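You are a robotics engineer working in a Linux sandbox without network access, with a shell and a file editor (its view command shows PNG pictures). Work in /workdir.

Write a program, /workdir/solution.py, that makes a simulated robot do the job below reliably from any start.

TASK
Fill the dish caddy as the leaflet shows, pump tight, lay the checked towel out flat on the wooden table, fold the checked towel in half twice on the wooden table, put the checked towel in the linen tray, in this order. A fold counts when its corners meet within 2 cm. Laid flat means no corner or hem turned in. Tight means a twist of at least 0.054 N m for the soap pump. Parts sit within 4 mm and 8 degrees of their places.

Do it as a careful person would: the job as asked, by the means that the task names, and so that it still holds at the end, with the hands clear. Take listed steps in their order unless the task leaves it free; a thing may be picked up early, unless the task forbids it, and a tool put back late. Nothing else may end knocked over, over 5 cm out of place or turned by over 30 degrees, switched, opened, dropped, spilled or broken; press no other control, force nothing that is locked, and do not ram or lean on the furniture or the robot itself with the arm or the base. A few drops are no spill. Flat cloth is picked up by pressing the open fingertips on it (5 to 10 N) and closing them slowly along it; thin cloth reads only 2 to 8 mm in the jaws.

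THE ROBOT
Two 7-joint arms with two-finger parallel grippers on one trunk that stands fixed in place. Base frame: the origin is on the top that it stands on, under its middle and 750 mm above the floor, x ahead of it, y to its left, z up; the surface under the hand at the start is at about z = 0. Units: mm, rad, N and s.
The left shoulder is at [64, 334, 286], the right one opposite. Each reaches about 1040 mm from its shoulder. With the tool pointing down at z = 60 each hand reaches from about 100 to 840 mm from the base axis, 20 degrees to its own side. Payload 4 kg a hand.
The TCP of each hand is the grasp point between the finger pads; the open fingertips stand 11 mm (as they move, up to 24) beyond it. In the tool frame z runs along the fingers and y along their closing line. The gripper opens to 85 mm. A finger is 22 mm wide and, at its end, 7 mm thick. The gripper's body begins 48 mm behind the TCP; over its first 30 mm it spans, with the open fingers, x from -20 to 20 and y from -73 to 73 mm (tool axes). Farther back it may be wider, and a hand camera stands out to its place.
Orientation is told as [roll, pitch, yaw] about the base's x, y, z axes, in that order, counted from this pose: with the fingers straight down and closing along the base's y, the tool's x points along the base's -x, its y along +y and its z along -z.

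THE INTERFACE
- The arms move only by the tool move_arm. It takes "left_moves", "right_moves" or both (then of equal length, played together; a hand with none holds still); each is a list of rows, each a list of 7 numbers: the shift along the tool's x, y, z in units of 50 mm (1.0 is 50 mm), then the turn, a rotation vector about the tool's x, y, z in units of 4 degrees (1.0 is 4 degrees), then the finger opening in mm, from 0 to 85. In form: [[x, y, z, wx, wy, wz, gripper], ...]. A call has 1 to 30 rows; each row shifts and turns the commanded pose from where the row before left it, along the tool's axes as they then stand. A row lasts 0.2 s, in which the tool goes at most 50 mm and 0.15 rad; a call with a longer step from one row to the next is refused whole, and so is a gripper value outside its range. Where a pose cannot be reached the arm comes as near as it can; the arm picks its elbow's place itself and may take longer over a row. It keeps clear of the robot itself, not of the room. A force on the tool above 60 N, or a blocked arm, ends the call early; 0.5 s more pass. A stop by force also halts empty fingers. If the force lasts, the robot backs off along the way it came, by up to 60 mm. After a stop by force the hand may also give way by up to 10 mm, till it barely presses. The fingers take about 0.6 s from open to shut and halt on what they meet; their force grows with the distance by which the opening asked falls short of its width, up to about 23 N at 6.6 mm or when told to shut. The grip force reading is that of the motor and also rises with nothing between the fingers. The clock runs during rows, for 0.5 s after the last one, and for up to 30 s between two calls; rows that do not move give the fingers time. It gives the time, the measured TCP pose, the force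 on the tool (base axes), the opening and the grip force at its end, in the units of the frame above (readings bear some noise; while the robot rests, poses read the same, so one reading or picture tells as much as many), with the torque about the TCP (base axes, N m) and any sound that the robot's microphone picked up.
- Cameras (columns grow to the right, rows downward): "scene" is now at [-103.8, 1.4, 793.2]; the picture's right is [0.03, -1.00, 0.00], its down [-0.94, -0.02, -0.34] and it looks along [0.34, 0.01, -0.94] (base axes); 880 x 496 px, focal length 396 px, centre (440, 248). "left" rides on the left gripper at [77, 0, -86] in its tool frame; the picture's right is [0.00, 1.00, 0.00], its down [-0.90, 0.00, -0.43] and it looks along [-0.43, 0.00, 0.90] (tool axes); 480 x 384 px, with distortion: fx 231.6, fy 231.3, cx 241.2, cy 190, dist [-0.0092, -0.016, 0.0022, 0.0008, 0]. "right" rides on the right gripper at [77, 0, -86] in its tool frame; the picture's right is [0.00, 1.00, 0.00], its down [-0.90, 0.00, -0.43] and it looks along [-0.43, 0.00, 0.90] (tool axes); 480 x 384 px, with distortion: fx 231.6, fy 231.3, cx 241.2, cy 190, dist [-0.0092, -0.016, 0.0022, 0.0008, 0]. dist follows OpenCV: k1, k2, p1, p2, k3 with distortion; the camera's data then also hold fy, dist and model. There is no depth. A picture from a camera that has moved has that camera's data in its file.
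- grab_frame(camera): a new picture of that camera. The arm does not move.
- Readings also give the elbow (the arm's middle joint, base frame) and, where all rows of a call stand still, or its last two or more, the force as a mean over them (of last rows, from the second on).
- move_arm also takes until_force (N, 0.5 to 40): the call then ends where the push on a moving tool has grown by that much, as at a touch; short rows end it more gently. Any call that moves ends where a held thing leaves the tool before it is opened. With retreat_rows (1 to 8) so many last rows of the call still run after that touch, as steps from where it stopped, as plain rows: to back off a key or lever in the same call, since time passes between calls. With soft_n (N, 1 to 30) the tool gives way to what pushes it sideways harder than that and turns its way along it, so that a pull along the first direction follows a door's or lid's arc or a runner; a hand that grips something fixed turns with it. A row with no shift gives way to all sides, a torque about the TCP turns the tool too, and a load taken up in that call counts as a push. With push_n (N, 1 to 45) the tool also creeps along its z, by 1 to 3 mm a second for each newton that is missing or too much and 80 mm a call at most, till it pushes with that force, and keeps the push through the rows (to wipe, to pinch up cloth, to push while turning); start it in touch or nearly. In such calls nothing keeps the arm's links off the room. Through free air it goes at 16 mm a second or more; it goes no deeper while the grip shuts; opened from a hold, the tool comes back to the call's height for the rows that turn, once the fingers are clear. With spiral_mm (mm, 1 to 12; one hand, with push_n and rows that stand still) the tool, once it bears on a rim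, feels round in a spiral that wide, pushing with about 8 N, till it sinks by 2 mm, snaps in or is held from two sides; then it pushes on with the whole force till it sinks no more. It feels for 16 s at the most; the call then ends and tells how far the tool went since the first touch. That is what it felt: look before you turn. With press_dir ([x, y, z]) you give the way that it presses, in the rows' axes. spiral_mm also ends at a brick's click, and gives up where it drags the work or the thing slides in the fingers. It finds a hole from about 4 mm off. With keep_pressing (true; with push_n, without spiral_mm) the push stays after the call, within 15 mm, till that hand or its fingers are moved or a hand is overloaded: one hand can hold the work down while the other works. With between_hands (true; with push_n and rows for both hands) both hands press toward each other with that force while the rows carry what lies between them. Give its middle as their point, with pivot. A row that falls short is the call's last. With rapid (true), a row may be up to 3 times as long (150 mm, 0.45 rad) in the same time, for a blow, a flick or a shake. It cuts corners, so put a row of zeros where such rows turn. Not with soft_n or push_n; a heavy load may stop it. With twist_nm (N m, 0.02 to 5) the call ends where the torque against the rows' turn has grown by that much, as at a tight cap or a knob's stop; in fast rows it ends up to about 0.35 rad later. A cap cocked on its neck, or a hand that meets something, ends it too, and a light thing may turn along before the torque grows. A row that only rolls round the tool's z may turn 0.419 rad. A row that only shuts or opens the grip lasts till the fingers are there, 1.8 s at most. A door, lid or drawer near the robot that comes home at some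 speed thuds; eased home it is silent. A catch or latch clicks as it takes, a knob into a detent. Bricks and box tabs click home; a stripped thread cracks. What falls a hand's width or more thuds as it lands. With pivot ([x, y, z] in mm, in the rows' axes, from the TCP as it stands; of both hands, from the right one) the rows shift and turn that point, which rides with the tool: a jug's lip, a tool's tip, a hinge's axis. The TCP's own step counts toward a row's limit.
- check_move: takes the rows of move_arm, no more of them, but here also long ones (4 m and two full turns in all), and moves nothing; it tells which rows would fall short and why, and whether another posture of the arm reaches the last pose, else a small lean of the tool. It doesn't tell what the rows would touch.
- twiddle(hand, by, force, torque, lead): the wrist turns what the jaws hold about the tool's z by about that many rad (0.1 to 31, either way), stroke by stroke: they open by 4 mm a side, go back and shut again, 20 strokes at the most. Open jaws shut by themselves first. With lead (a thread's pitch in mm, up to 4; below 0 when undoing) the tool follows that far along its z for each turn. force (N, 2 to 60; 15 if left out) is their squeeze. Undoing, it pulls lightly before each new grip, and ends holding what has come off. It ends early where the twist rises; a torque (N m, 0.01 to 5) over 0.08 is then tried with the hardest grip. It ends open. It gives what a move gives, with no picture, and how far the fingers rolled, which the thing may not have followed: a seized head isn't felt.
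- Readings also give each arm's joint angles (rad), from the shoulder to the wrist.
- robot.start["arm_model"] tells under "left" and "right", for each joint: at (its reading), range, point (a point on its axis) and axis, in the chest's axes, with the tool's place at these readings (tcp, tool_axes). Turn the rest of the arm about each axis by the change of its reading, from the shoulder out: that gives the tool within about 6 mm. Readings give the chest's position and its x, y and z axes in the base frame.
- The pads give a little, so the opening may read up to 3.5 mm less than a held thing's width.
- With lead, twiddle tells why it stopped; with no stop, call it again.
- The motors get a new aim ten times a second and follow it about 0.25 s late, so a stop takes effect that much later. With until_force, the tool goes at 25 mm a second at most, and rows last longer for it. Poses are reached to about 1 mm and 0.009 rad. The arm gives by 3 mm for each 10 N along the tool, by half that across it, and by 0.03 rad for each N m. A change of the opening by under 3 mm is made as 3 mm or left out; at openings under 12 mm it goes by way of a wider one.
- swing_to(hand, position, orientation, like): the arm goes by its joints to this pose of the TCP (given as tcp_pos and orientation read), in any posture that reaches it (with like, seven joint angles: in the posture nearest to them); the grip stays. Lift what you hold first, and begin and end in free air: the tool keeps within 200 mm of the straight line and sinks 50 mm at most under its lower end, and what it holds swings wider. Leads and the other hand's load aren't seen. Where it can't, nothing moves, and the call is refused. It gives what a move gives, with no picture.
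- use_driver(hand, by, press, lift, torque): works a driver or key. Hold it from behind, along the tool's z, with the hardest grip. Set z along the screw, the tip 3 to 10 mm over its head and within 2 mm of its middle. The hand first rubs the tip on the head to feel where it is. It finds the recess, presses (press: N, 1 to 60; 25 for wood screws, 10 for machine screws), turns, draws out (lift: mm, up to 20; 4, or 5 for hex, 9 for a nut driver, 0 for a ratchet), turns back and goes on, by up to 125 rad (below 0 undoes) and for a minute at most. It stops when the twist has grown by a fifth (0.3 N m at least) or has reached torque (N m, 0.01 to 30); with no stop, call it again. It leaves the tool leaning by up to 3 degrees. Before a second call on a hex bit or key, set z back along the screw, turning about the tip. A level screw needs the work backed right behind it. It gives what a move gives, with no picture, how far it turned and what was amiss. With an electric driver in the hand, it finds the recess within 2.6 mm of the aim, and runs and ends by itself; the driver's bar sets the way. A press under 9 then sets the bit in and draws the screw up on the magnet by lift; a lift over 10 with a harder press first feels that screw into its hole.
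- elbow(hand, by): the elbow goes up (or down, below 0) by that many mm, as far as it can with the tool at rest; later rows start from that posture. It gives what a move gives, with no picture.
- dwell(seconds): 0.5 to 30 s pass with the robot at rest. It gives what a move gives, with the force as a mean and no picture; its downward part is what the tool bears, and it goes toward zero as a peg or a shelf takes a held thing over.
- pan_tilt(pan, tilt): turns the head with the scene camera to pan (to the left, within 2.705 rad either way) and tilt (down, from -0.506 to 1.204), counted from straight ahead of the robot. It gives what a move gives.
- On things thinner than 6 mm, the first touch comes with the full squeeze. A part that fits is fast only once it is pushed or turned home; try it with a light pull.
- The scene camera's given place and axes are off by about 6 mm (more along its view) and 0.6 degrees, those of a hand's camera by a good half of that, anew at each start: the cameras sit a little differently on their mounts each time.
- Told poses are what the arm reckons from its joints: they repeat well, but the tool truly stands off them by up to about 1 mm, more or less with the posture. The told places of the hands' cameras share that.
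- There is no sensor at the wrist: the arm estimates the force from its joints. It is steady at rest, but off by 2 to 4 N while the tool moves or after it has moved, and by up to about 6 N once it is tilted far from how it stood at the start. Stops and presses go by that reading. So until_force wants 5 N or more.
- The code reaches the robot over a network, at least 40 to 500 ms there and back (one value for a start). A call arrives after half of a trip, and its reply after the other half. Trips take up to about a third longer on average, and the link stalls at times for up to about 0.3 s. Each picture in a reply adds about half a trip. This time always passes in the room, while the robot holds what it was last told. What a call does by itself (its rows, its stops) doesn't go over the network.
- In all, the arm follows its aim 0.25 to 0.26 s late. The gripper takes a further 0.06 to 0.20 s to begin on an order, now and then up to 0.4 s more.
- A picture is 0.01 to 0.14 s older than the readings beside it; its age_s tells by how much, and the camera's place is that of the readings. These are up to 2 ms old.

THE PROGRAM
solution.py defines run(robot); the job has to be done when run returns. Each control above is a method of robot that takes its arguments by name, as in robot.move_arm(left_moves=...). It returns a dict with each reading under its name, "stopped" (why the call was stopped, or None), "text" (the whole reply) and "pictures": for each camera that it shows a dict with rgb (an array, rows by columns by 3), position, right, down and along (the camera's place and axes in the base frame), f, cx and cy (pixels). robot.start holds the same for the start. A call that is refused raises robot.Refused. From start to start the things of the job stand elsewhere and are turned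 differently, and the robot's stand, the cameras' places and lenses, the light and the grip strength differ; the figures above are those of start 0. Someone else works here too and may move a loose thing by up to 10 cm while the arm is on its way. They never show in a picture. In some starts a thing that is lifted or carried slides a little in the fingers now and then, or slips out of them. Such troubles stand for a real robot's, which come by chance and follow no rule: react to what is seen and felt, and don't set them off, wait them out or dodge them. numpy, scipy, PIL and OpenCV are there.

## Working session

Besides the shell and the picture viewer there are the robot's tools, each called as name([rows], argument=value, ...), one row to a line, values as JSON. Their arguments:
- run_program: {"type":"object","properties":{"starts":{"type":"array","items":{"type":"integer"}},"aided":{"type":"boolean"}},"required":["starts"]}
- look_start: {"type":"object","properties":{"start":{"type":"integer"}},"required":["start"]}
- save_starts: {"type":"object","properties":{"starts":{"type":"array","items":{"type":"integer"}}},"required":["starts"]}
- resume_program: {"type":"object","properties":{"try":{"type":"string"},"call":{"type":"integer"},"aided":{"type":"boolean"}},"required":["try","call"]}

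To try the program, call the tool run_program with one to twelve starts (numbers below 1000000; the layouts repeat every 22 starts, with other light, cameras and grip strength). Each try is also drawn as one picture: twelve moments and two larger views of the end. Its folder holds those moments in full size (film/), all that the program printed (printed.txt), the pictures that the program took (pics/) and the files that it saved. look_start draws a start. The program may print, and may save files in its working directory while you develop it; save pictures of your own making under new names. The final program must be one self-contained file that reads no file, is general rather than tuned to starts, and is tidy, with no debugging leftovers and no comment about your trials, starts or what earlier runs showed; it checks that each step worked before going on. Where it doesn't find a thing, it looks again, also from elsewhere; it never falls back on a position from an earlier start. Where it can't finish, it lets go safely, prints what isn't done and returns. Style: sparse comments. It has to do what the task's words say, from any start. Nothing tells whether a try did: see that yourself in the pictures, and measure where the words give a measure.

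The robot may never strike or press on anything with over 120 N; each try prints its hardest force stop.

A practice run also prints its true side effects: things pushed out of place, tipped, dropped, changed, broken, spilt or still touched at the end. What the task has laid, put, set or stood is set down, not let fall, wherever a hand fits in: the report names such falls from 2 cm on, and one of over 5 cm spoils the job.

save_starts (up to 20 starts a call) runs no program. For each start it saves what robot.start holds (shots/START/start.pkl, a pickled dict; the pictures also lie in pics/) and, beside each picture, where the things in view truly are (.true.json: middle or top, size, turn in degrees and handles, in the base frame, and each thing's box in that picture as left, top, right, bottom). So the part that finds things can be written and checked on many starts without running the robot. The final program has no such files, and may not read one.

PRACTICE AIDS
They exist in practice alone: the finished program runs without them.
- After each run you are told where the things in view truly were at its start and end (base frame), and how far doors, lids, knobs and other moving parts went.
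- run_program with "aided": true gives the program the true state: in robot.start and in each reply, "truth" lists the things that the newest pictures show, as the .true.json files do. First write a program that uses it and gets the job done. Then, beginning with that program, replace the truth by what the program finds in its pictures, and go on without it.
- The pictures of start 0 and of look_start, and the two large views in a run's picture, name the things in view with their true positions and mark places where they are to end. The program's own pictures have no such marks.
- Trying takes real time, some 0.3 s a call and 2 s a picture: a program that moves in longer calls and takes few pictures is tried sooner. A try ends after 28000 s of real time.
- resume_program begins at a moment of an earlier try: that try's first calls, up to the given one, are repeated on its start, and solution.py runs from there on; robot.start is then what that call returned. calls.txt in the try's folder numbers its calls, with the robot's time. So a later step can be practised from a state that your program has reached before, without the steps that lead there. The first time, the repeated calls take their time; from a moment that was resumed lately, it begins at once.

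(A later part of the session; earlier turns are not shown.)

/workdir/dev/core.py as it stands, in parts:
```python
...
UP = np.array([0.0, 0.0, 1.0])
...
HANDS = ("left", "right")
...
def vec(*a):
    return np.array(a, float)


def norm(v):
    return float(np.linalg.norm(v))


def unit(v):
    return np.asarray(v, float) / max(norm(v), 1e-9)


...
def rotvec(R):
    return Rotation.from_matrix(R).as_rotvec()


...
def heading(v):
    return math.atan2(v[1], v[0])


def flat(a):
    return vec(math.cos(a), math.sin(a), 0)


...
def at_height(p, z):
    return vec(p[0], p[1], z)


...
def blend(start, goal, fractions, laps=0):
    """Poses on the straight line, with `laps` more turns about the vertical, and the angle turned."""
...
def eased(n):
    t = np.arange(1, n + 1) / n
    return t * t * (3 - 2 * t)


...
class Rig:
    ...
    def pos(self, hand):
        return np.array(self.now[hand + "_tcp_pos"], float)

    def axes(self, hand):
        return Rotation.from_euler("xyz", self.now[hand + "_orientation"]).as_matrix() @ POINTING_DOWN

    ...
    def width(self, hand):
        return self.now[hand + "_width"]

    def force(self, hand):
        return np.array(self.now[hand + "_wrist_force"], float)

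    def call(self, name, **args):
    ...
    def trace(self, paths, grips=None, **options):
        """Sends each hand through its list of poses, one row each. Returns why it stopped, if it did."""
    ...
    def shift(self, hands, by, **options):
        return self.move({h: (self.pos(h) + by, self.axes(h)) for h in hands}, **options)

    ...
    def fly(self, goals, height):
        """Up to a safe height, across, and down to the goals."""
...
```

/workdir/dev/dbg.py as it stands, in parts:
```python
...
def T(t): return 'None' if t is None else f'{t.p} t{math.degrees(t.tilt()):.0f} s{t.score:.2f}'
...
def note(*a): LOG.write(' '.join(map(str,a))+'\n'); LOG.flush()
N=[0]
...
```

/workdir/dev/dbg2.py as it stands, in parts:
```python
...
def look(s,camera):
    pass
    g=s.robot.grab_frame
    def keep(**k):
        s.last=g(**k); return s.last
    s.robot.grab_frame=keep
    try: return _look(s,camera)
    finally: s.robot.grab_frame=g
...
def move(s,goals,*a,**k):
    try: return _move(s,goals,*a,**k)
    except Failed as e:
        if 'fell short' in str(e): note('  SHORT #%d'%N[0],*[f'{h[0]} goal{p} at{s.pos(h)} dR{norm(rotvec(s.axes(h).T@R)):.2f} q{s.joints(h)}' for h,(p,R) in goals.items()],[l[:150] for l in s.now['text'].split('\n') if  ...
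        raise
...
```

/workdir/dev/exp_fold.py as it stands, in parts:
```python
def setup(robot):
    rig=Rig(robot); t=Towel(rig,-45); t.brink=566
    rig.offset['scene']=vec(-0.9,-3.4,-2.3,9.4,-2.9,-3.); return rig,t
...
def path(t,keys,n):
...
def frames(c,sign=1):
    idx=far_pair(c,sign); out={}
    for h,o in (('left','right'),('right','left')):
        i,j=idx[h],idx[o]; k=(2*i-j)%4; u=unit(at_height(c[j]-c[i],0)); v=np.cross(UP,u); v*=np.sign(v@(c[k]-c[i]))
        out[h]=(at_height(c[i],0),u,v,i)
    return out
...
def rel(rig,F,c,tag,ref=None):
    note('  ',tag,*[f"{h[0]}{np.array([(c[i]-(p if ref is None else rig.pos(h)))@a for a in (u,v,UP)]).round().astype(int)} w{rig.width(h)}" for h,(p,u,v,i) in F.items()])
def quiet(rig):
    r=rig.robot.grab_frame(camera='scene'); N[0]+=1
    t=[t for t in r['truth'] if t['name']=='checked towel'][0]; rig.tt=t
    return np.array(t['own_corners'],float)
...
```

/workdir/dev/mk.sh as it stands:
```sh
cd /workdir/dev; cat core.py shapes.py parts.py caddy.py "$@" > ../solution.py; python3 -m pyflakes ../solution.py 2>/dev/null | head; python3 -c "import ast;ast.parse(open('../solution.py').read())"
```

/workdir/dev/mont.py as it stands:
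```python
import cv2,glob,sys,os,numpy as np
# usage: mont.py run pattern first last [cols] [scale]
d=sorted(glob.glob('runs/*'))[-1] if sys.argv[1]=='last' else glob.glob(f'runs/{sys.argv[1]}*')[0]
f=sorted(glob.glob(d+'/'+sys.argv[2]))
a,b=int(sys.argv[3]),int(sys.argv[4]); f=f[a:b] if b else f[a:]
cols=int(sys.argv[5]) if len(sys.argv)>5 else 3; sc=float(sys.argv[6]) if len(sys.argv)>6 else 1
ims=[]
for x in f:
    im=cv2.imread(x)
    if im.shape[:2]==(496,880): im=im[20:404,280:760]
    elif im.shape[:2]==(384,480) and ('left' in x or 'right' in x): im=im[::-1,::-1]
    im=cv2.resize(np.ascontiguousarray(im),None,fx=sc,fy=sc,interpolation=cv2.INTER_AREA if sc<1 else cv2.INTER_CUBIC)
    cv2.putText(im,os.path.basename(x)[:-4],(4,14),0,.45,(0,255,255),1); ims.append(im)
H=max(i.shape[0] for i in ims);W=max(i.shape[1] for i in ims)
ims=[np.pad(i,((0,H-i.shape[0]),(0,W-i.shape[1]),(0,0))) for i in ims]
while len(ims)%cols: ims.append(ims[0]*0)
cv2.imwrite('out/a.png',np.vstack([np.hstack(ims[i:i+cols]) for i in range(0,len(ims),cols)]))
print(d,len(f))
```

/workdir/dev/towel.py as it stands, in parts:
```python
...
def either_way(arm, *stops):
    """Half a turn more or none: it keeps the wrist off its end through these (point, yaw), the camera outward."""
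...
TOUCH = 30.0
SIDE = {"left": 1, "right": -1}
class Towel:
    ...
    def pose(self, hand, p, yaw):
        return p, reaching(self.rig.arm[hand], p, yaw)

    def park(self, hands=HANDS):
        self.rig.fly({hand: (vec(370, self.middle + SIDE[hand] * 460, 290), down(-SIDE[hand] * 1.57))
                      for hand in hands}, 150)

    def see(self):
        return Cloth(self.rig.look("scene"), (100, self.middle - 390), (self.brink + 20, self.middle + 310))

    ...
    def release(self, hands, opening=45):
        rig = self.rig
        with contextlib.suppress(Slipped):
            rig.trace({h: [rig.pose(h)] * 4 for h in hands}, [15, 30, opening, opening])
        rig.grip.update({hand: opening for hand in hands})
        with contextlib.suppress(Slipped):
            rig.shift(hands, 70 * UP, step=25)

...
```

View /workdir/out/a.png

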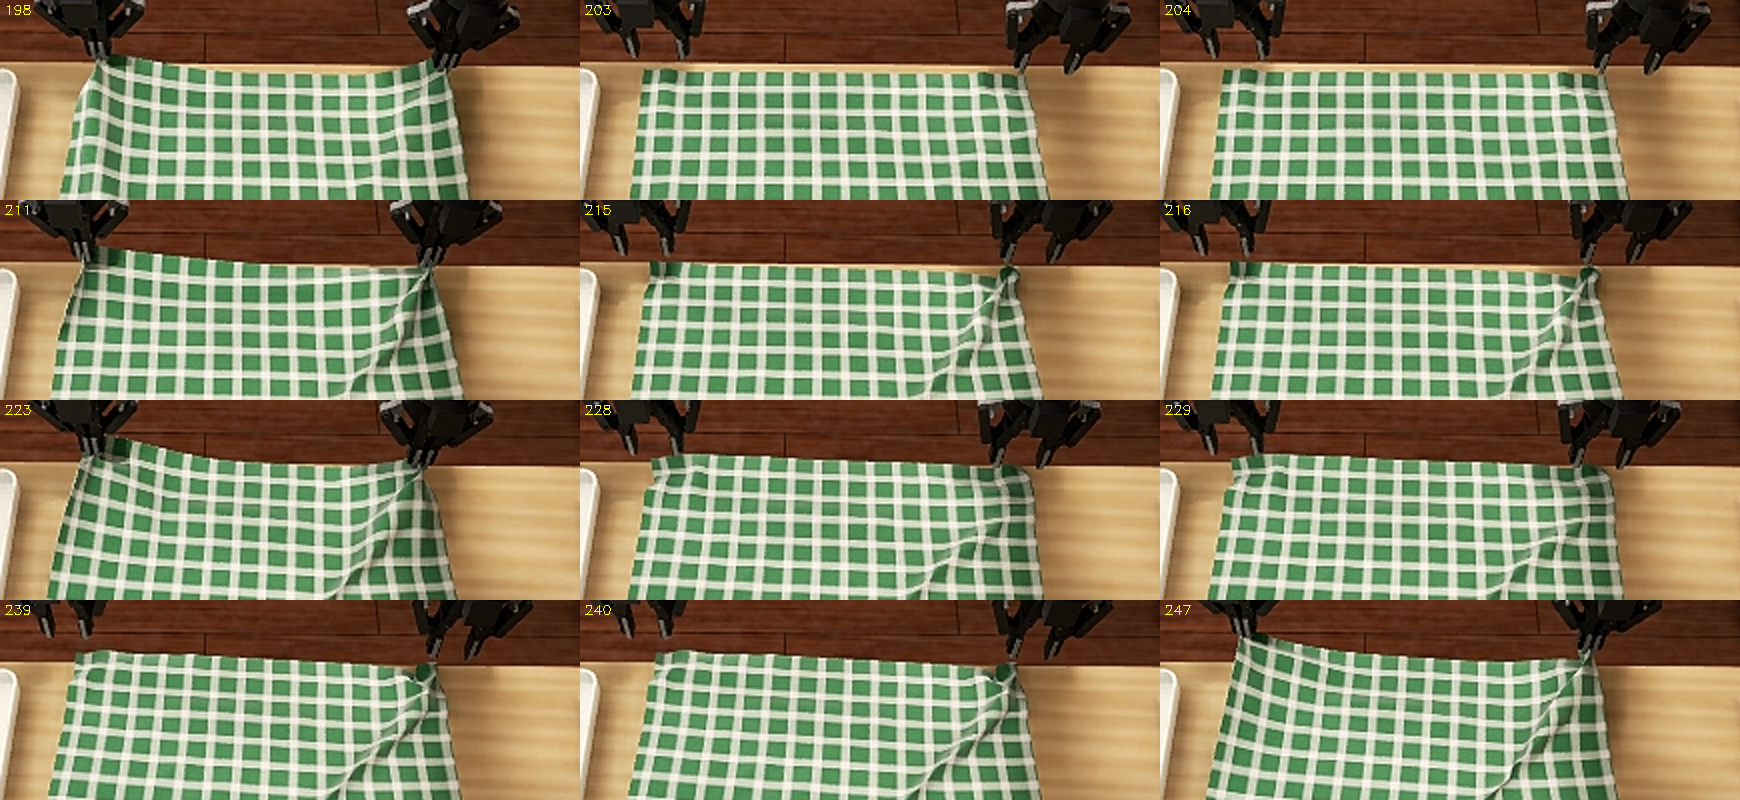

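```bash
cd /workdir; cat >> dev/exp_fold.py <<'E'
def grab(t,F,inner,outer,across,push=8,ang=0):
    rig=t.rig; w=inner-outer; rig.grip.update({h:w for h in F})
    S={}
    for h,(c,u,v,i) in F.items():
        a=math.radians(ang); d=u*math.cos(a)+v*math.sin(a); e=v*math.cos(a)-u*math.sin(a)
        S[h]=(c+d*(inner+outer)/2+e*across,heading(e),d)
    rig.fly({h:t.pose(h,at_height(p,60),y) for h,(p,y,d) in S.items()},70)
    rig.move({h:t.pose(h,at_height(p,TOUCH-2),y) for h,(p,y,d) in S.items()},step=25)
    rig.trace({h:[rig.pose(h)]*4 for h in S},[w]*4,push_n=push)
    ws=[*np.linspace(w,13,5)[1:],0,0,0,0,0,0]; sh=[0,0.15,.3,.45,.6,.8,1,1,1,1]
    rig.trace({h:[(rig.pos(h)+S[h][2]*w*x/2,rig.axes(h)) for x in sh] for h in S},ws,push_n=push)
    note(' grab',inner,outer,across,ang,*[f"{rig.width(h)}/{rig.now[h+'_grip_force']}" for h in S])
    return S
def fold1(t,geo,turn,back,top=120):
    rig=t.rig; c=quiet(rig); F=frames(c); G=frames(c,-1); note(c.tolist())
    S=grab(t,F,*geo)
    rig.shift(S,15*UP,step=15); rel(rig,F,quiet(rig),'held',1)
    P={}; n=28; end={}
    for h in S:
        a=rig.pos(h); g,u,v,_=G[h]; inset=(a-F[h][0])@F[h][1]
        b=at_height(g+u*inset+v*back,45); P[h]=[]
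        for s in np.arange(1,n+1)/n:
            p=a+(b-a)*s+UP*top*min(1,2.6*min(s,1-s)); k=np.clip((s-.15)/.65,0,1)
            P[h].append(t.pose(h,p,S[h][1]-SIDE[h]*math.radians(turn)*k))
        S[h]=(b,0,u)
    def steps(P):
        Q={h:[] for h in P}; a={h:rig.pose(h) for h in P}
        for i in range(n):
            m=max(1,*[math.ceil(norm(rotvec(a[h][1].T@P[h][i][1]))/.14) for h in P])
            for h in P: Q[h]+=blend(a[h],P[h][i],np.arange(1,m+1)/m)[0]; a[h]=P[h][i]
        return Q
    Q=steps(P); m=len(Q['left'])//2
    for part in (slice(0,m),slice(m,None)):
        s=rig.trace({h:Q[h][part] for h in Q})
        if s: note('STOP',s)
        c=quiet(rig); rel(rig,F,c,'path',1)
    rig.look('left'); rig.look('right')
    return S,F,G
def result(t,F,G,tag):
    c=quiet(t.rig)
    note(tag,*[f"{h[0]}{np.array([(c[F[h][3]]-c[G[h][3]])@a for a in (G[h][1],G[h][2],UP)]).round().astype(int)} base moved {(c[G[h][3]]-G[h][0]).round().astype(int)}" for h in F],t.rig.tt['top_z'],'#%d'%N[0])
def unpress(t,S,w,push=8,z=TOUCH):
    rig=t.rig
    rig.move({h:(at_height(rig.pos(h),z),rig.axes(h)) for h in S},step=15)
    k=dict(push_n=push) if push else {}
    if push: rig.trace({h:[rig.pose(h)]*4 for h in S},[0]*4,**k)
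    ws=[*np.linspace(13,w,6),w,w]; sh=[0,.15,.3,.5,.7,.85,1,1]
    with contextlib.suppress(Slipped): rig.trace({h:[(rig.pos(h)-S[h][2]*x*w/2,rig.axes(h)) for x in sh] for h in S},ws,**k)
    rig.grip.update({h:w for h in S})
    with contextlib.suppress(Slipped): rig.shift(S,50*UP,step=25)
E
cat > dev/run_e.py <<'E'
def run(robot):
    rig,t=setup(robot)
    try:
        S,F,G=fold1(t,(28,-6,12),180,12); result(t,F,G,'before')
        unpress(t,S,50); result(t,F,G,'after'); rig.look('left'); rig.look('right')
        t.park(); t.see()
    except Failed as e: note(e)
E
sh dev/mk.sh cloth.py towel.py dbg.py dbg2.py exp_fold.py run_e.py; sed -n 166,170p runs/038_start0/calls.txt
```

```text
166 298.6 s move_arm
167 300.0 s move_arm
168 300.2 s grab_frame
169 300.5 s grab_frame
170 302.0 s move_arm
```

resume_program(try="038_start0", call=168, aided=true)

```text
start 0: the program ran to its end; ended at 340 s after 26 calls; force stops 0; side effects: towel tray was pushed out of place; picture: runs/039_start0/film.png
truly, at the start (base frame, mm): drip cup middle [484.0, -642.0, 23.0], turned -109.0 degrees; palm brush middle [516.0, -540.0, 41.0], turned -167.0 degrees; dish sponge middle [353.0, -680.0, 32.0], turned -57.0 degrees; soap flask middle [346.0, -587.0, 57.0], turned 87.0 degrees; soap pump middle [433.0, -488.0, 20.0], turned -148.0 degrees; checked towel middle [363.0, -236.0, 21.0], its own corners [[432.0, -297.0, 1.0], [440.0, -201.0, 21.0], [220.0, -204.0, 1.0], [291.0, -288.0, 1.0]], 20% lying open; wooden table top [165.0, -230.0, 0.0], turned -90.0 degrees; towel tray top [382.0, 102.0, 4.0], turned 89.0 degrees; linen tray middle [382.0, 102.0, 14.0], turned 89.0 degrees; caddy board middle [365.0, -560.0, 35.0], turned 90.0 degrees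; dish caddy middle [260.0, -560.0, 22.0], turned 90.0 degrees
truly, at the end (base frame, mm): drip cup middle [484.0, -642.0, 23.0], turned -109.0 degrees; palm brush middle [516.0, -540.0, 41.0], turned -167.0 degrees; dish sponge middle [353.0, -680.0, 32.0], turned -57.0 degrees; soap flask middle [346.0, -587.0, 57.0], turned 87.0 degrees; soap pump middle [433.0, -488.0, 20.0], turned -148.0 degrees; checked towel middle [280.0, -76.0, 6.0], its own corners [[263.0, 183.0, 6.0], [195.0, 156.0, 3.0], [263.0, -310.0, 19.0], [235.0, -298.0, 1.0]], 44% lying open; wooden table top [165.0, -230.0, 0.0], turned -90.0 degrees; towel tray top [386.0, 370.0, 4.0], turned 90.0 degrees; caddy board middle [365.0, -560.0, 35.0], turned 90.0 degrees; linen tray middle [386.0, 370.0, 14.0], turned 90.0 degrees; dish caddy middle [260.0, -560.0, 22.0], turned 90.0 degrees; caddy leaflet middle [35.0, -664.0, 133.0], turned 89.0 degrees
```

```bash
cd /workdir; cat runs/039_start0/log.txt; python3 dev/mont.py 039 'pics/*.png' 4 0 4 0.85
```

```text
[[229.0, 203.0, 8.0], [558.0, 203.0, 5.0], [551.0, -283.0, 7.0], [225.0, -289.0, 1.0]]
 grab 28 -6 12 0 3.6/3.8 3.3/5.6
   held l[-1  7 -7] w2.1 r[ 0 -1 -7] w3.3
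   path l[-8 -1 -7] w1.5 r[-2 -1 -6] w3.3
   path l[ 0 -9 -8] w2.1 r[ 0  0 -5] w3.3
before l[ 17 -13  34] base moved [ 35 -16   5] r[34  4 40] base moved [ 9 -2  1] 41.0 #15
after l[ 28 -68  -3] base moved [ 34 -20   6] r[-12  28  18] base moved [10 -9  1] 30.0 #20
see #26 t340 area 0.43 [([227, -324], 0.77), ([372, -295], 0.88), ([198, 156], 0.89)] TRUE [[263, 183, 6], [195, 156, 3], [263, -310, 19], [235, -298, 1]] 0.44 30.0
runs/039_start0 8
```

View /workdir/out/a.png

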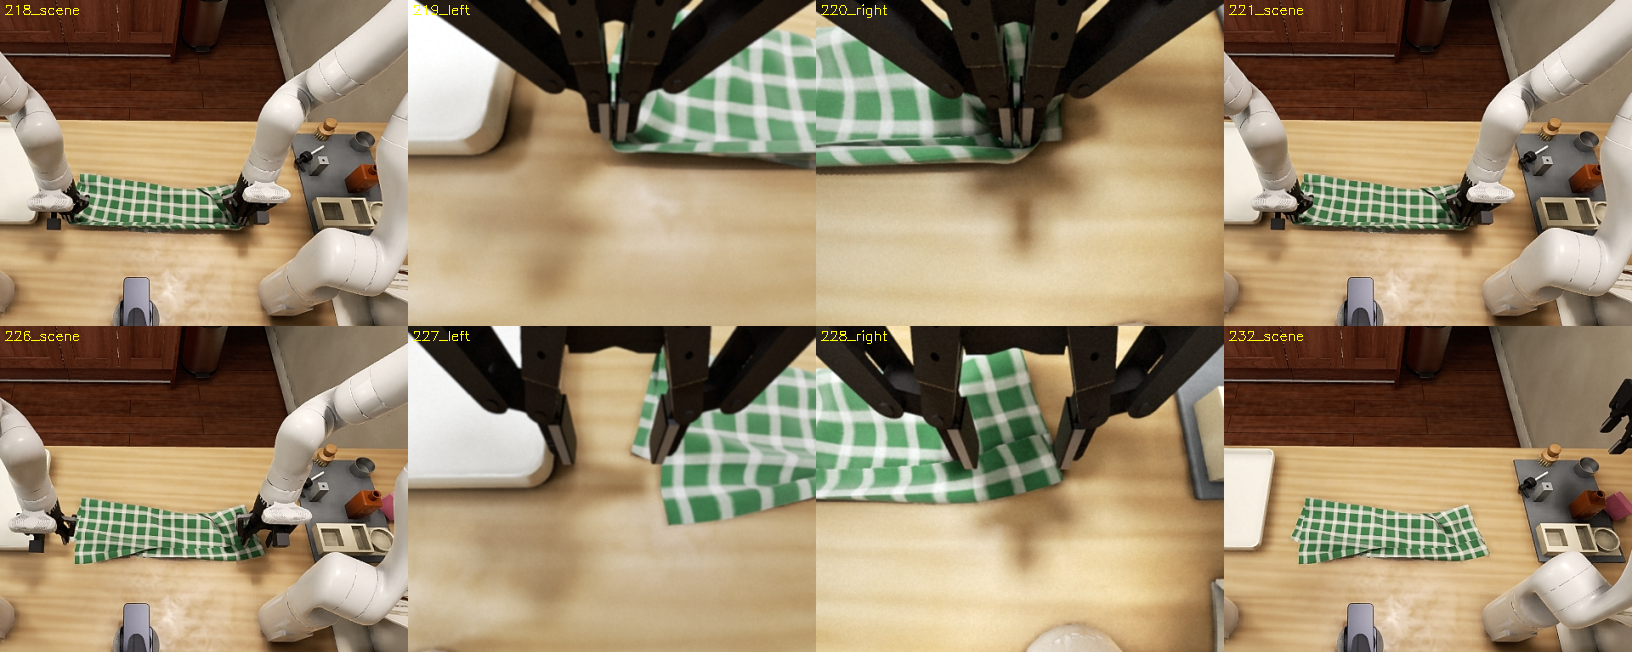

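```bash
cd /workdir; cat >> dev/exp_fold.py <<'E'
def pinch2(t,S,w,push=8,z0=0):
    rig=t.rig; rig.grip.update({h:w for h in S})
    rig.fly({h:t.pose(h,at_height(p,70),y) for h,(p,y) in S.items()},100)
    rig.move({h:t.pose(h,at_height(p,TOUCH-2+z0),y) for h,(p,y) in S.items()},step=25)
    rig.trace({h:[rig.pose(h)]*4 for h in S},[w]*4,push_n=push)
    z=[rig.pos(h)[2] for h in S]
    ws=[*np.linspace(w,13,5)[1:],0,0,0,0,0]
    rig.trace({h:[rig.pose(h)]*len(ws) for h in S},ws,push_n=push)
    for k in range(4):
        if all(rig.now[h+'_grip_force']>15 for h in S): break
        rig.trace({h:[rig.pose(h)]*2 for h in S},[0,0])
    note(' pinch',w,push,np.array(z),k,*[f"{rig.width(h)}/{rig.now[h+'_grip_force']}" for h in S])
def show(t,tag):
    c=quiet(t.rig); note(tag,'#%d'%N[0],c.astype(int).tolist(),t.rig.tt['lies_open'],t.rig.tt['top_z'],'gaps',[int(norm(c[i]-c[j])) for i,j in itertools.combinations(range(4),2) if norm(c[i]-c[j])<90]); return c
def midfold(t,inset=20,w=38,xend=300):
    rig=t.rig; c=quiet(rig); F=frames(c); G=frames(c,-1)
    m={h:(F[h][0]+G[h][0])/2 for h in HANDS}; d=unit(m['left']-m['right'])
    S={h:(m[h]-SIDE[h]*d*inset,heading(-SIDE[h]*d)) for h in HANDS}
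    pinch2(t,S,w); half=norm(S['left'][0]-S['right'][0])/2-1
    key=lambda x,z:{h:(vec(x,t.middle+SIDE[h]*half,z),-SIDE[h]*math.pi/2) for h in HANDS}
    path(t,[key(400,215),key(xend+200,215)],[10,6]); rig.call('dwell',seconds=.5); show(t,'hang')
    path(t,[key(xend+150,160),key(xend+30,50),key(xend,34)],[4,10,3]); show(t,'down')
    t.release(HANDS,40); t.park(); return show(t,'laid')
def midfold2(t,w=38,push=8):
    rig=t.rig; c=quiet(rig); cl=t.see(); h='right'
    l,r=c[c[:,1]>t.middle].mean(0),c[c[:,1]<t.middle].mean(0); d=unit(at_height(l-r,0)); n=np.cross(UP,d); n*=np.sign((cl.centre-(l+r)/2)@n)
    p=(l+r)/2+n*82; yaw=heading(-n*np.sign(n[0]))
    pinch2(t,{h:(p,yaw)},w,push,3)
    key=lambda y,z:{h:(vec(p[0],y,z),math.pi)}
    path(t,[key(p[1],120)],[6]); show(t,'lift'); rig.look(h)
    path(t,[key(p[1],300),key(t.middle+110,300)],[10,6]); rig.call('dwell',seconds=.5); show(t,'hang'); rig.look('left')
    path(t,[key(t.middle+60,240),key(t.middle-130,55),key(t.middle-160,38)],[4,14,3]); show(t,'down')
    t.release([h],40); t.park(); return show(t,'laid')
E
cat > dev/run_e.py <<'E'
def run(robot):
    rig,t=setup(robot)
    try:
        midfold(t); midfold2(t)
    except Failed as e: note(e)
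E
sh dev/mk.sh cloth.py towel.py dbg.py dbg2.py exp_fold.py run_e.py
```

```text
(no output)
```

resume_program(try="038_start0", call=168, aided=true)

```text
start 0: the program ran to its end; ended at 382 s after 47 calls; force stops 0; side effects: towel tray was pushed out of place; picture: runs/040_start0/film.png
truly, at the start (base frame, mm): drip cup middle [484.0, -642.0, 23.0], turned -109.0 degrees; palm brush middle [516.0, -540.0, 41.0], turned -167.0 degrees; dish sponge middle [353.0, -680.0, 32.0], turned -57.0 degrees; soap flask middle [346.0, -587.0, 57.0], turned 87.0 degrees; soap pump middle [433.0, -488.0, 20.0], turned -148.0 degrees; checked towel middle [363.0, -236.0, 21.0], its own corners [[432.0, -297.0, 1.0], [440.0, -201.0, 21.0], [220.0, -204.0, 1.0], [291.0, -288.0, 1.0]], 20% lying open; wooden table top [165.0, -230.0, 0.0], turned -90.0 degrees; towel tray top [382.0, 102.0, 4.0], turned 89.0 degrees; linen tray middle [382.0, 102.0, 14.0], turned 89.0 degrees; caddy board middle [365.0, -560.0, 35.0], turned 90.0 degrees; dish caddy middle [260.0, -560.0, 22.0], turned 90.0 degrees
truly, at the end (base frame, mm): drip cup middle [484.0, -642.0, 23.0], turned -109.0 degrees; palm brush middle [516.0, -540.0, 41.0], turned -167.0 degrees; dish sponge middle [353.0, -680.0, 32.0], turned -57.0 degrees; soap flask middle [346.0, -587.0, 57.0], turned 87.0 degrees; soap pump middle [433.0, -488.0, 20.0], turned -148.0 degrees; checked towel middle [339.0, -94.0, 10.0], its own corners [[361.0, 33.0, 2.0], [412.0, 29.0, 9.0], [407.0, -3.0, 1.0], [347.0, 41.0, 1.0]], 26% lying open; wooden table top [165.0, -230.0, 0.0], turned -90.0 degrees; towel tray top [386.0, 370.0, 4.0], turned 90.0 degrees; linen tray middle [386.0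, 370.0, 14.0], turned 90.0 degrees; caddy board middle [365.0, -560.0, 35.0], turned 90.0 degrees; dish caddy middle [260.0, -560.0, 22.0], turned 90.0 degrees; caddy leaflet middle [35.0, -664.0, 133.0], turned 89.0 degrees
```

```bash
cd /workdir; cat runs/040_start0/log.txt; python3 dev/mont.py 040 'pics/*.png' 2 0 4 0.85
```

```text
 pinch 38 8 [24.3 24.4] 3 3.3/5.2 2.7/6.1
  #14 t328 dwell {'seconds': 0.5} 
hang #15 [[481, 201, 40], [500, 197, 34], [498, -290, 37], [486, -291, 37]] 0.13 203.0 gaps [20, 12]
down #17 [[384, 190, 1], [452, 195, 1], [445, -290, 1], [413, -285, 1]] 0.48 28.0 gaps [68, 32]
laid #22 [[384, 190, 1], [453, 194, 2], [445, -290, 1], [413, -285, 1]] 0.49 23.0 gaps [69, 32]
see #24 t340 area 0.46 [([290, -293], 0.93), ([456, 193], 0.74), ([293, 197], 0.93)] TRUE [[384, 190, 1], [453, 194, 2], [445, -290, 1], [413, -285, 1]] 0.49 23.0
 pinch 38 8 [25.] 3 4.5/4.1
lift #35 [[367, 149, 1], [435, 154, 4], [424, -248, 4], [426, -247, 1]] 0.39 115.0 gaps [68, 3]
  #38 t368 dwell {'seconds': 0.5} 
hang #39 [[349, 65, 15], [410, 100, 32], [396, 32, 31], [353, 53, 13]] 0.08 299.0 gaps [72, 59, 12, 69, 76, 51]
down #42 [[361, 32, 3], [411, 28, 9], [407, -3, 1], [347, 40, 1]] 0.25 37.0 gaps [50, 57, 16, 32, 65, 73]
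laid #47 [[361, 33, 2], [412, 29, 9], [407, -3, 1], [347, 41, 1]] 0.26 37.0 gaps [51, 58, 16, 33, 66, 74]
runs/040_start0 11
```

View /workdir/out/a.png

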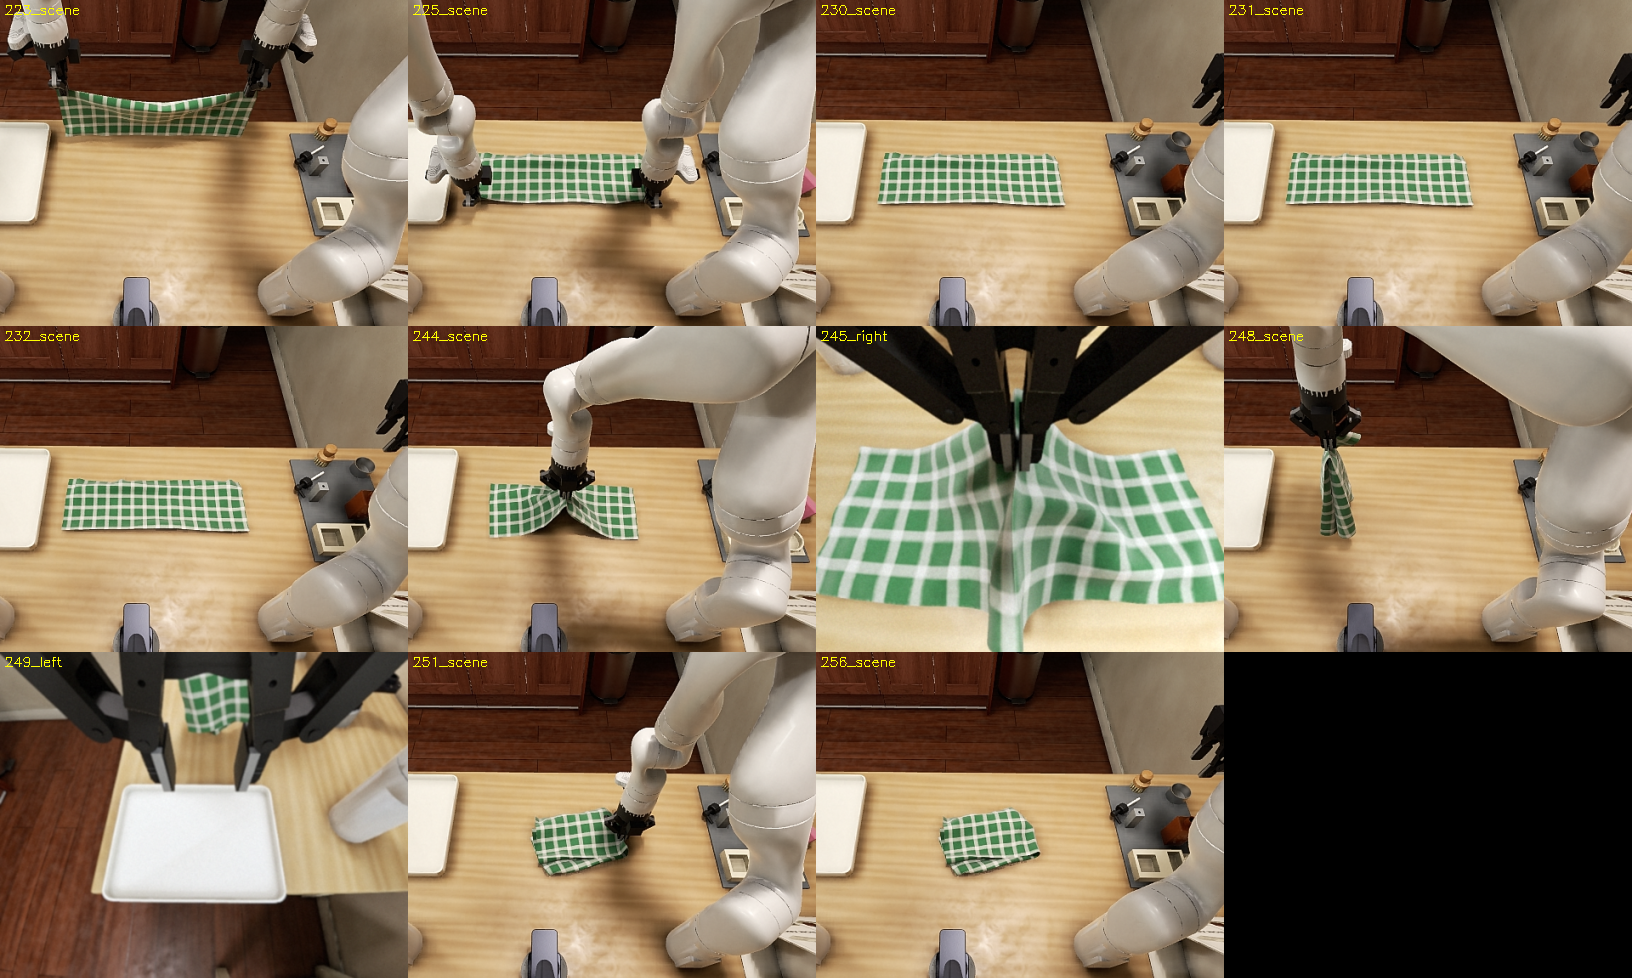

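```bash
cd /workdir; cat >> dev/exp_fold.py <<'E'
def double(t,far,near,drop,w=38,inset=20,z0=0,y=None):
    rig=t.rig; d=unit(far-near); y=t.middle if y is None else y
    S={'left':(far-d*inset,heading(d)),'right':(near+d*inset,heading(d))}
    turn=math.pi/2-heading(d); half=norm(far-near)/2-inset+1
    for h,(p,yaw) in S.items():
        S[h]=p,yaw+either_way(rig.arm[h],(p,yaw),*[(vec(x,y+SIDE[h]*half,0),yaw+turn) for x in (t.brink,300)])
    pinch2(t,S,w,8,z0); mid=(far+near)/2
    def key(x,yy,z,a): return {h:(vec(x,yy,z)+SIDE[h]*half*flat(heading(d)+a),S[h][1]+a) for h in HANDS}
    top=drop+60
    path(t,[key(*mid[:2],top,0)],[12]); show(t,'lifted'); note(*[f"{rig.width(h)}/{rig.now[h+'_grip_force']} {rig.force(h)}" for h in S])
    K=[key(*(mid[:2]+(vec(480,y)-mid[:2])*s),top,turn*s) for s in eased(20)]
    path(t,K+[key(t.brink+55,y,top,turn)],[1]*20+[8]); rig.call('dwell',seconds=.5); show(t,'hang')
    x=t.brink-drop-25
    path(t,[key(t.brink+55,y,90,turn),key(t.brink-60,y,55,turn),key(x+20,y,45,turn),key(x,y,33+z0,turn)],[8,6,8,3]); show(t,'down')
    t.release(HANDS,40); t.park(); return show(t,'laid')
E
cat > dev/run_e.py <<'E'
def run(robot):
    rig,t=setup(robot)
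    try:
        c=quiet(rig); F=frames(c); G=frames(c,-1)
        c=double(t,(F['left'][0]+F['right'][0])/2,(G['left'][0]+G['right'][0])/2,247)
        cl=t.see(); l,r=c[c[:,1]>t.middle].mean(0),c[c[:,1]<t.middle].mean(0); m=at_height((l+r)/2,0)
        n=np.cross(UP,unit(at_height(l-r,0))); n*=-np.sign(n[0]); s=(cl.edge-m)@n; depth=np.max(s[np.abs((cl.edge-m)@np.cross(UP,n))<15]); note('depth',depth)
        double(t,m,m+n*depth,165,z0=3)
    except Failed as e: note(e)
E
sh dev/mk.sh cloth.py towel.py dbg.py dbg2.py exp_fold.py run_e.py
```

```text
(no output)
```

resume_program(try="038_start0", call=168, aided=true)

```text
start 0: the program ran to its end; ended at 399 s after 46 calls; force stops 0; side effects: towel tray was pushed out of place; picture: runs/041_start0/film.png
truly, at the start (base frame, mm): drip cup middle [484.0, -642.0, 23.0], turned -109.0 degrees; palm brush middle [516.0, -540.0, 41.0], turned -167.0 degrees; dish sponge middle [353.0, -680.0, 32.0], turned -57.0 degrees; soap flask middle [346.0, -587.0, 57.0], turned 87.0 degrees; soap pump middle [433.0, -488.0, 20.0], turned -148.0 degrees; checked towel middle [363.0, -236.0, 21.0], its own corners [[432.0, -297.0, 1.0], [440.0, -201.0, 21.0], [220.0, -204.0, 1.0], [291.0, -288.0, 1.0]], 20% lying open; wooden table top [165.0, -230.0, 0.0], turned -90.0 degrees; towel tray top [382.0, 102.0, 4.0], turned 89.0 degrees; linen tray middle [382.0, 102.0, 14.0], turned 89.0 degrees; caddy board middle [365.0, -560.0, 35.0], turned 90.0 degrees; dish caddy middle [260.0, -560.0, 22.0], turned 90.0 degrees
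truly, at the end (base frame, mm): drip cup middle [484.0, -642.0, 23.0], turned -109.0 degrees; palm brush middle [516.0, -540.0, 41.0], turned -167.0 degrees; dish sponge middle [353.0, -680.0, 32.0], turned -57.0 degrees; soap flask middle [346.0, -587.0, 57.0], turned 87.0 degrees; soap pump middle [433.0, -488.0, 20.0], turned -148.0 degrees; checked towel middle [483.0, -95.0, 2.0], its own corners [[621.0, -156.0, -56.0], [588.0, -172.0, -83.0], [521.0, 75.0, 1.0], [524.0, 77.0, 2.0]], 35% lying open; wooden table top [165.0, -230.0, 0.0], turned -90.0 degrees; towel tray top [386.0, 370.0, 4.0], turned 90.0 degrees; linen tray middle [386.0, 370.0, 14.0], turned 90.0 degrees; caddy board middle [365.0, -560.0, 35.0], turned 90.0 degrees; dish caddy middle [260.0, -560.0, 22.0], turned 90.0 degrees; caddy leaflet middle [35.0, -664.0, 133.0], turned 89.0 degrees
```

```bash
cd /workdir; cat runs/041_start0/log.txt; python3 dev/mont.py 041 'pics/*.png' 2 0 5 0.7
```

```text
 pinch 38 8 [23.9 24.1] 3 3.3/5.1 2.7/5.8
lifted #13 [[226, -13, 51], [554, -31, 45], [550, -46, 46], [224, -64, 51]] 0.06 296.0 gaps [51, 15]
2.7/4.3 [ 0.6  0.  -1.3] 2.7/5.5 [2.5 0.1 0.8]
  #15 t332 dwell {'seconds': 0.5} 
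hang #16 [[587, -207, 54], [607, 120, 51], [622, 118, 52], [635, -209, 53]] 0.06 298.0 gaps [48, 15]
down #18 [[522, -216, 1], [526, 119, 1], [523, 117, 8], [521, -214, 5]] 0.49 25.0 gaps [4, 7]
laid #23 [[522, -216, 1], [526, 119, 1], [523, 117, 8], [521, -214, 5]] 0.52 8.0 gaps [4, 7]
see #24 t348 area 0.50 [([281, -212], 0.95), ([523, -216], 0.96), ([526, 117], 0.91), ([282, 120], 0.95)] TRUE [[522, -216, 1], [526, 119, 1], [523, 117, 8], [521, -214, 5]] 0.52 8.0
depth 241.62983422889283
 pinch 38 8 [25.1 25.2] 3 3.3/4.2 2.7/5.3
lifted #35 [[429, -123, 1], [406, 53, 1], [519, -38, 46], [519, -62, 45]] 0.17 213.0 gaps [24]
2.7/4.1 [ 1.3 -1.5  0.2] 2.7/4.7 [ 1.4 -1.5  1.1]
  #37 t381 dwell {'seconds': 0.5} 
hang #38 [[609, -90, -64], [489, -77, 1], [607, 74, 52], [626, 77, 50]] 0.15 216.0 gaps [19]
down #40 [[623, -157, -51], [588, -172, -80], [522, 74, 1], [524, 76, 2]] 0.33 27.0 gaps [47, 3]
laid #46 [[621, -156, -56], [588, -172, -83], [521, 75, 1], [524, 77, 2]] 0.35 27.0 gaps [45, 3]
runs/041_start0 9
```

View /workdir/out/a.png

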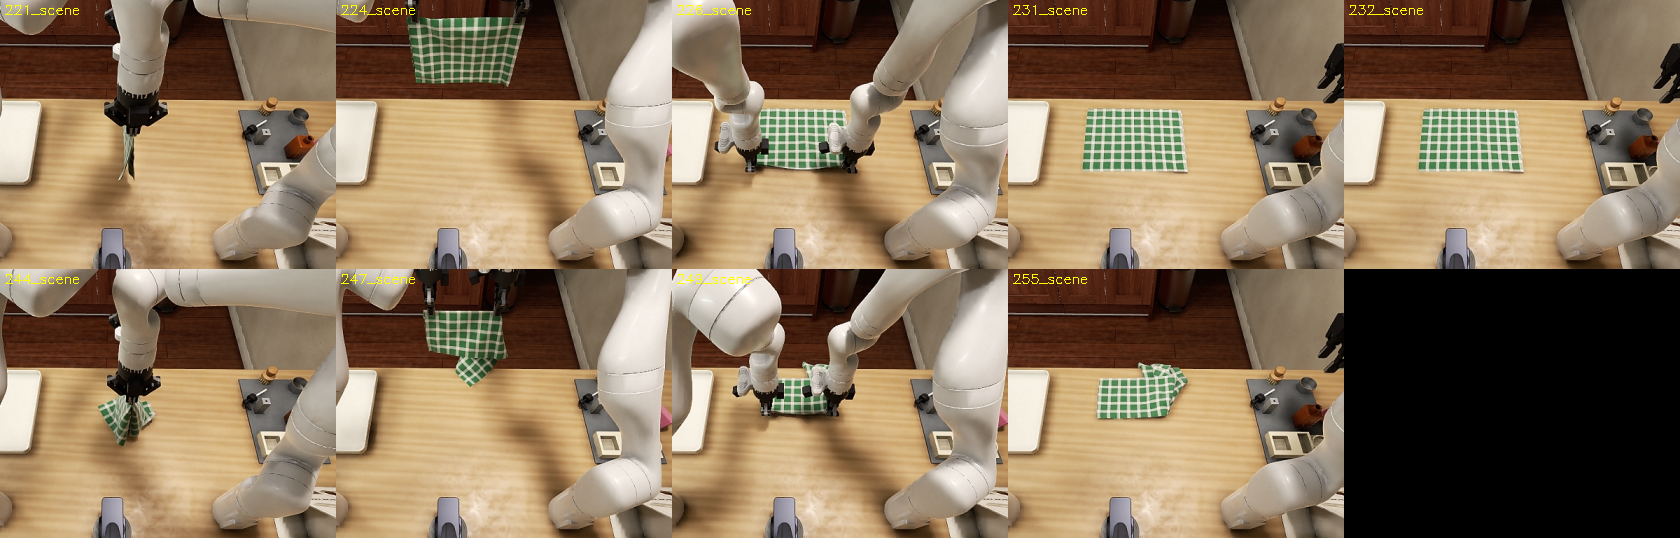

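```bash
cd /workdir; cat >> dev/exp_fold.py <<'E'
def probe(t,h,p,yaw,w,push,rows=4,tail=()):
    rig=t.rig; rig.grip[h]=w; S=[h]; c0=quiet(rig)
    rig.fly({h:t.pose(h,at_height(p,60),yaw)},70)
    rig.move({h:t.pose(h,at_height(p,TOUCH),yaw)},step=25)
    rig.trace({h:[rig.pose(h)]*5},[w]*5,push_n=push); z=rig.pos(h)[2]; f=rig.force(h)[2]
    ws=[*np.linspace(w,13,rows+1)[1:],*tail,0,0,0,0,0]
    rig.trace({h:[rig.pose(h)]*len(ws)},ws,push_n=push); w1=f"{rig.width(h)}/{rig.now[h+'_grip_force']}"
    with contextlib.suppress(Slipped): rig.shift(S,35*UP,step=12)
    c=quiet(rig); rig.look(h)
    note(w,push,rows,tail,'z',z,f,w1,f"{rig.width(h)}/{rig.now[h+'_grip_force']}",np.linalg.norm(c-c0,axis=1).round())
    with contextlib.suppress(Slipped): rig.move({h:(at_height(rig.pos(h),TOUCH),rig.axes(h))},step=15)
    rig.trace({h:[rig.pose(h)]*4},[0]*4,push_n=push)
    ws=[*np.linspace(13,w+20,6),w+20,w+20]
    with contextlib.suppress(Slipped): rig.trace({h:[rig.pose(h)]*8},ws,push_n=push)
    with contextlib.suppress(Slipped): rig.shift(S,40*UP,step=25)
E
cat > dev/run_e.py <<'E'
def run(robot):
    rig,t=setup(robot)
    try:
        for y,x,w,push,rows,tail in ((-48,503,38,15,4,()),(40,503,60,8,7,(7,)),(-130,503,38,8,12,(7,)),(-48,480,60,15,7,(7,)),(40,460,38,8,4,(8,4)),(-130,460,38,25,4,())):
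            probe(t,'left',vec(x,y,0),math.pi,w,push,rows,tail)
    except Failed as e: note(e)
E
sh dev/mk.sh cloth.py towel.py dbg.py dbg2.py exp_fold.py run_e.py
```

```text
(no output)
```

resume_program(try="041_start0", call=191, aided=true)

```text
start 0: the program ran to its end; ended at 492 s after 77 calls; force stops 0; side effects: towel tray was pushed out of place; green towel is still touched; picture: runs/042_start0/film.png
truly, at the start (base frame, mm): drip cup middle [484.0, -642.0, 23.0], turned -109.0 degrees; palm brush middle [516.0, -540.0, 41.0], turned -167.0 degrees; dish sponge middle [353.0, -680.0, 32.0], turned -57.0 degrees; soap flask middle [346.0, -587.0, 57.0], turned 87.0 degrees; soap pump middle [433.0, -488.0, 20.0], turned -148.0 degrees; checked towel middle [363.0, -236.0, 21.0], its own corners [[432.0, -297.0, 1.0], [440.0, -201.0, 21.0], [220.0, -204.0, 1.0], [291.0, -288.0, 1.0]], 20% lying open; wooden table top [165.0, -230.0, 0.0], turned -90.0 degrees; towel tray top [382.0, 102.0, 4.0], turned 89.0 degrees; linen tray middle [382.0, 102.0, 14.0], turned 89.0 degrees; caddy board middle [365.0, -560.0, 35.0], turned 90.0 degrees; dish caddy middle [260.0, -560.0, 22.0], turned 90.0 degrees
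truly, at the end (base frame, mm): drip cup middle [484.0, -642.0, 23.0], turned -109.0 degrees; palm brush middle [516.0, -540.0, 41.0], turned -167.0 degrees; dish sponge middle [353.0, -680.0, 32.0], turned -57.0 degrees; soap flask middle [346.0, -587.0, 57.0], turned 87.0 degrees; soap pump middle [433.0, -488.0, 20.0], turned -148.0 degrees; checked towel middle [436.0, -55.0, 4.0], its own corners [[540.0, -223.0, 2.0], [550.0, 111.0, 1.0], [567.0, 91.0, 6.0], [528.0, -217.0, 3.0]], 47% lying open; wooden table top [165.0, -230.0, 0.0], turned -90.0 degrees; caddy board middle [365.0, -560.0, 35.0], turned 90.0 degrees; dish caddy middle [260.0, -560.0, 22.0], turned 90.0 degrees; caddy leaflet middle [35.0, -664.0, 133.0], turned 89.0 degrees
```

```bash
cd /workdir; cat runs/042_start0/log.txt; python3 dev/mont.py 042 'pics/*left.png' 0 0 3 0.8
```

```text
38 15 4 () z 25.1 14.6 5.1/3.4 2.4/22.5 [ 8. 10. 31. 24.]
60 8 7 (7,) z 21.9 7.6 12.9/21.4 12.3/20.1 [24. 24. 34. 24.]
38 8 12 (7,) z 24.6 7.2 3.9/2.6 2.1/23.1 [ 4.  1.  2. 19.]
60 15 7 (7,) z 21.8 14.0 7.2/4.5 3.3/23.5 [25. 29. 28. 27.]
38 8 4 (8, 4) z 24.6 9.1 2.4/6.9 2.4/6.7 [0. 2. 8. 0.]
  SHORT #75 l goal[ 463.4 -132.2   61. ] at[ 459.  -129.9   44.2] dR0.01 q[ 1.   1.   0.4  1.2 -0.4  1.  -0.6] ["left joints allow a turn about the tool's z of: [4.363, -2.793]"]
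the left hand fell short of its goal
runs/042_start0 5
```

View /workdir/out/a.png

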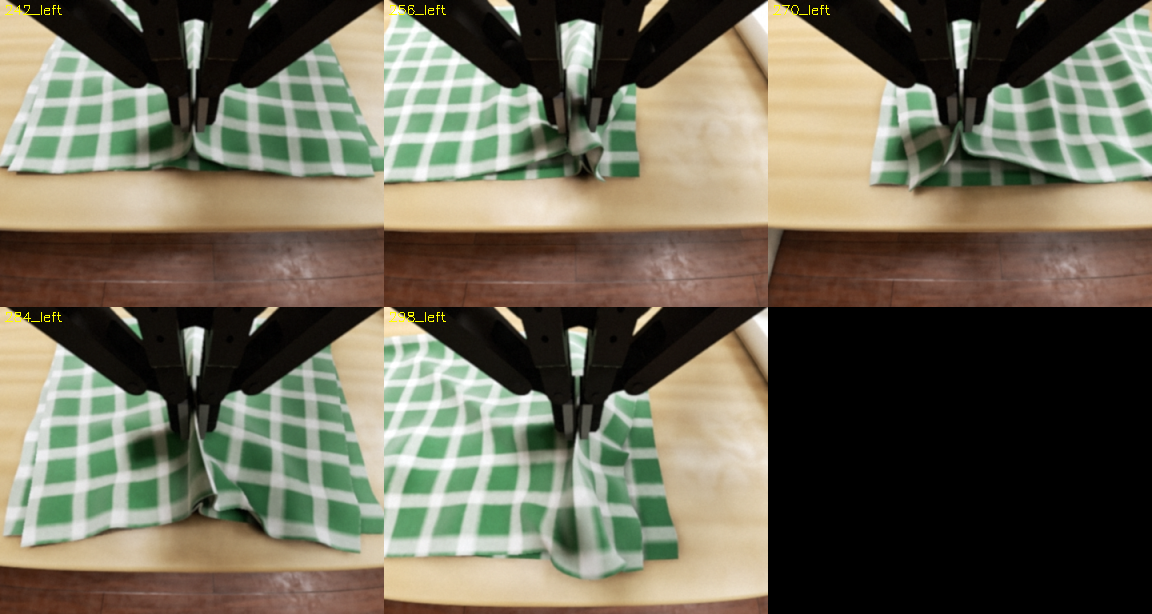

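```bash
cd /workdir; python3 - <<'E'
s=open('dev/exp_fold.py').read()
s=s.replace("def double(t,far,near,drop,w=38,inset=20,z0=0,y=None):","def double(t,far,near,drop,w=38,inset=20,z0=0,y=None,push=8):").replace("pinch2(t,S,w,8,z0); mid","pinch2(t,S,w,push,z0); mid")
s=s.replace("""    ws=[*np.linspace(w,13,5)[1:],0,0,0,0,0]
    rig.trace({h:[rig.pose(h)]*len(ws) for h in S},ws,push_n=push)
    for k in range(4):
        if all(rig.now[h+'_grip_force']>15 for h in S): break
        rig.trace({h:[rig.pose(h)]*2 for h in S},[0,0])
""","""    ws=[*np.linspace(w,0,round(w/7.5)+1)[1:],0,0,0,0]; k=0
    rig.trace({h:[rig.pose(h)]*len(ws) for h in S},ws,push_n=push)
""")
s=s.replace("path(t,[key(*mid[:2],top,0)],[12]); show(t,'lifted')","path(t,[key(*mid[:2],60,0)],[3]); rig.look('left'); path(t,[key(*mid[:2],top,0)],[10]); show(t,'lifted')")
s+='''
def second(t,**k):
    c=quiet(t.rig); cl=t.see(); l,r=c[c[:,1]>t.middle].mean(0),c[c[:,1]<t.middle].mean(0); m=at_height((l+r)/2,0)
    n=np.cross(UP,unit(at_height(l-r,0))); n*=-np.sign(n[0]); s=(cl.edge-m)@n; depth=np.max(s[np.abs((cl.edge-m)@np.cross(UP,n))<15]); note('depth',depth)
    return double(t,m,m+n*depth,165,z0=3,**k)
'''
open('dev/exp_fold.py','w').write(s)
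E
cat > dev/run_e.py <<'E'
def run(robot):
    rig,t=setup(robot)
    try:
        second(t,w=62,push=14); t.see()
    except Failed as e: note(e)
E
sh dev/mk.sh cloth.py towel.py dbg.py dbg2.py exp_fold.py run_e.py
```

```text
(no output)
```

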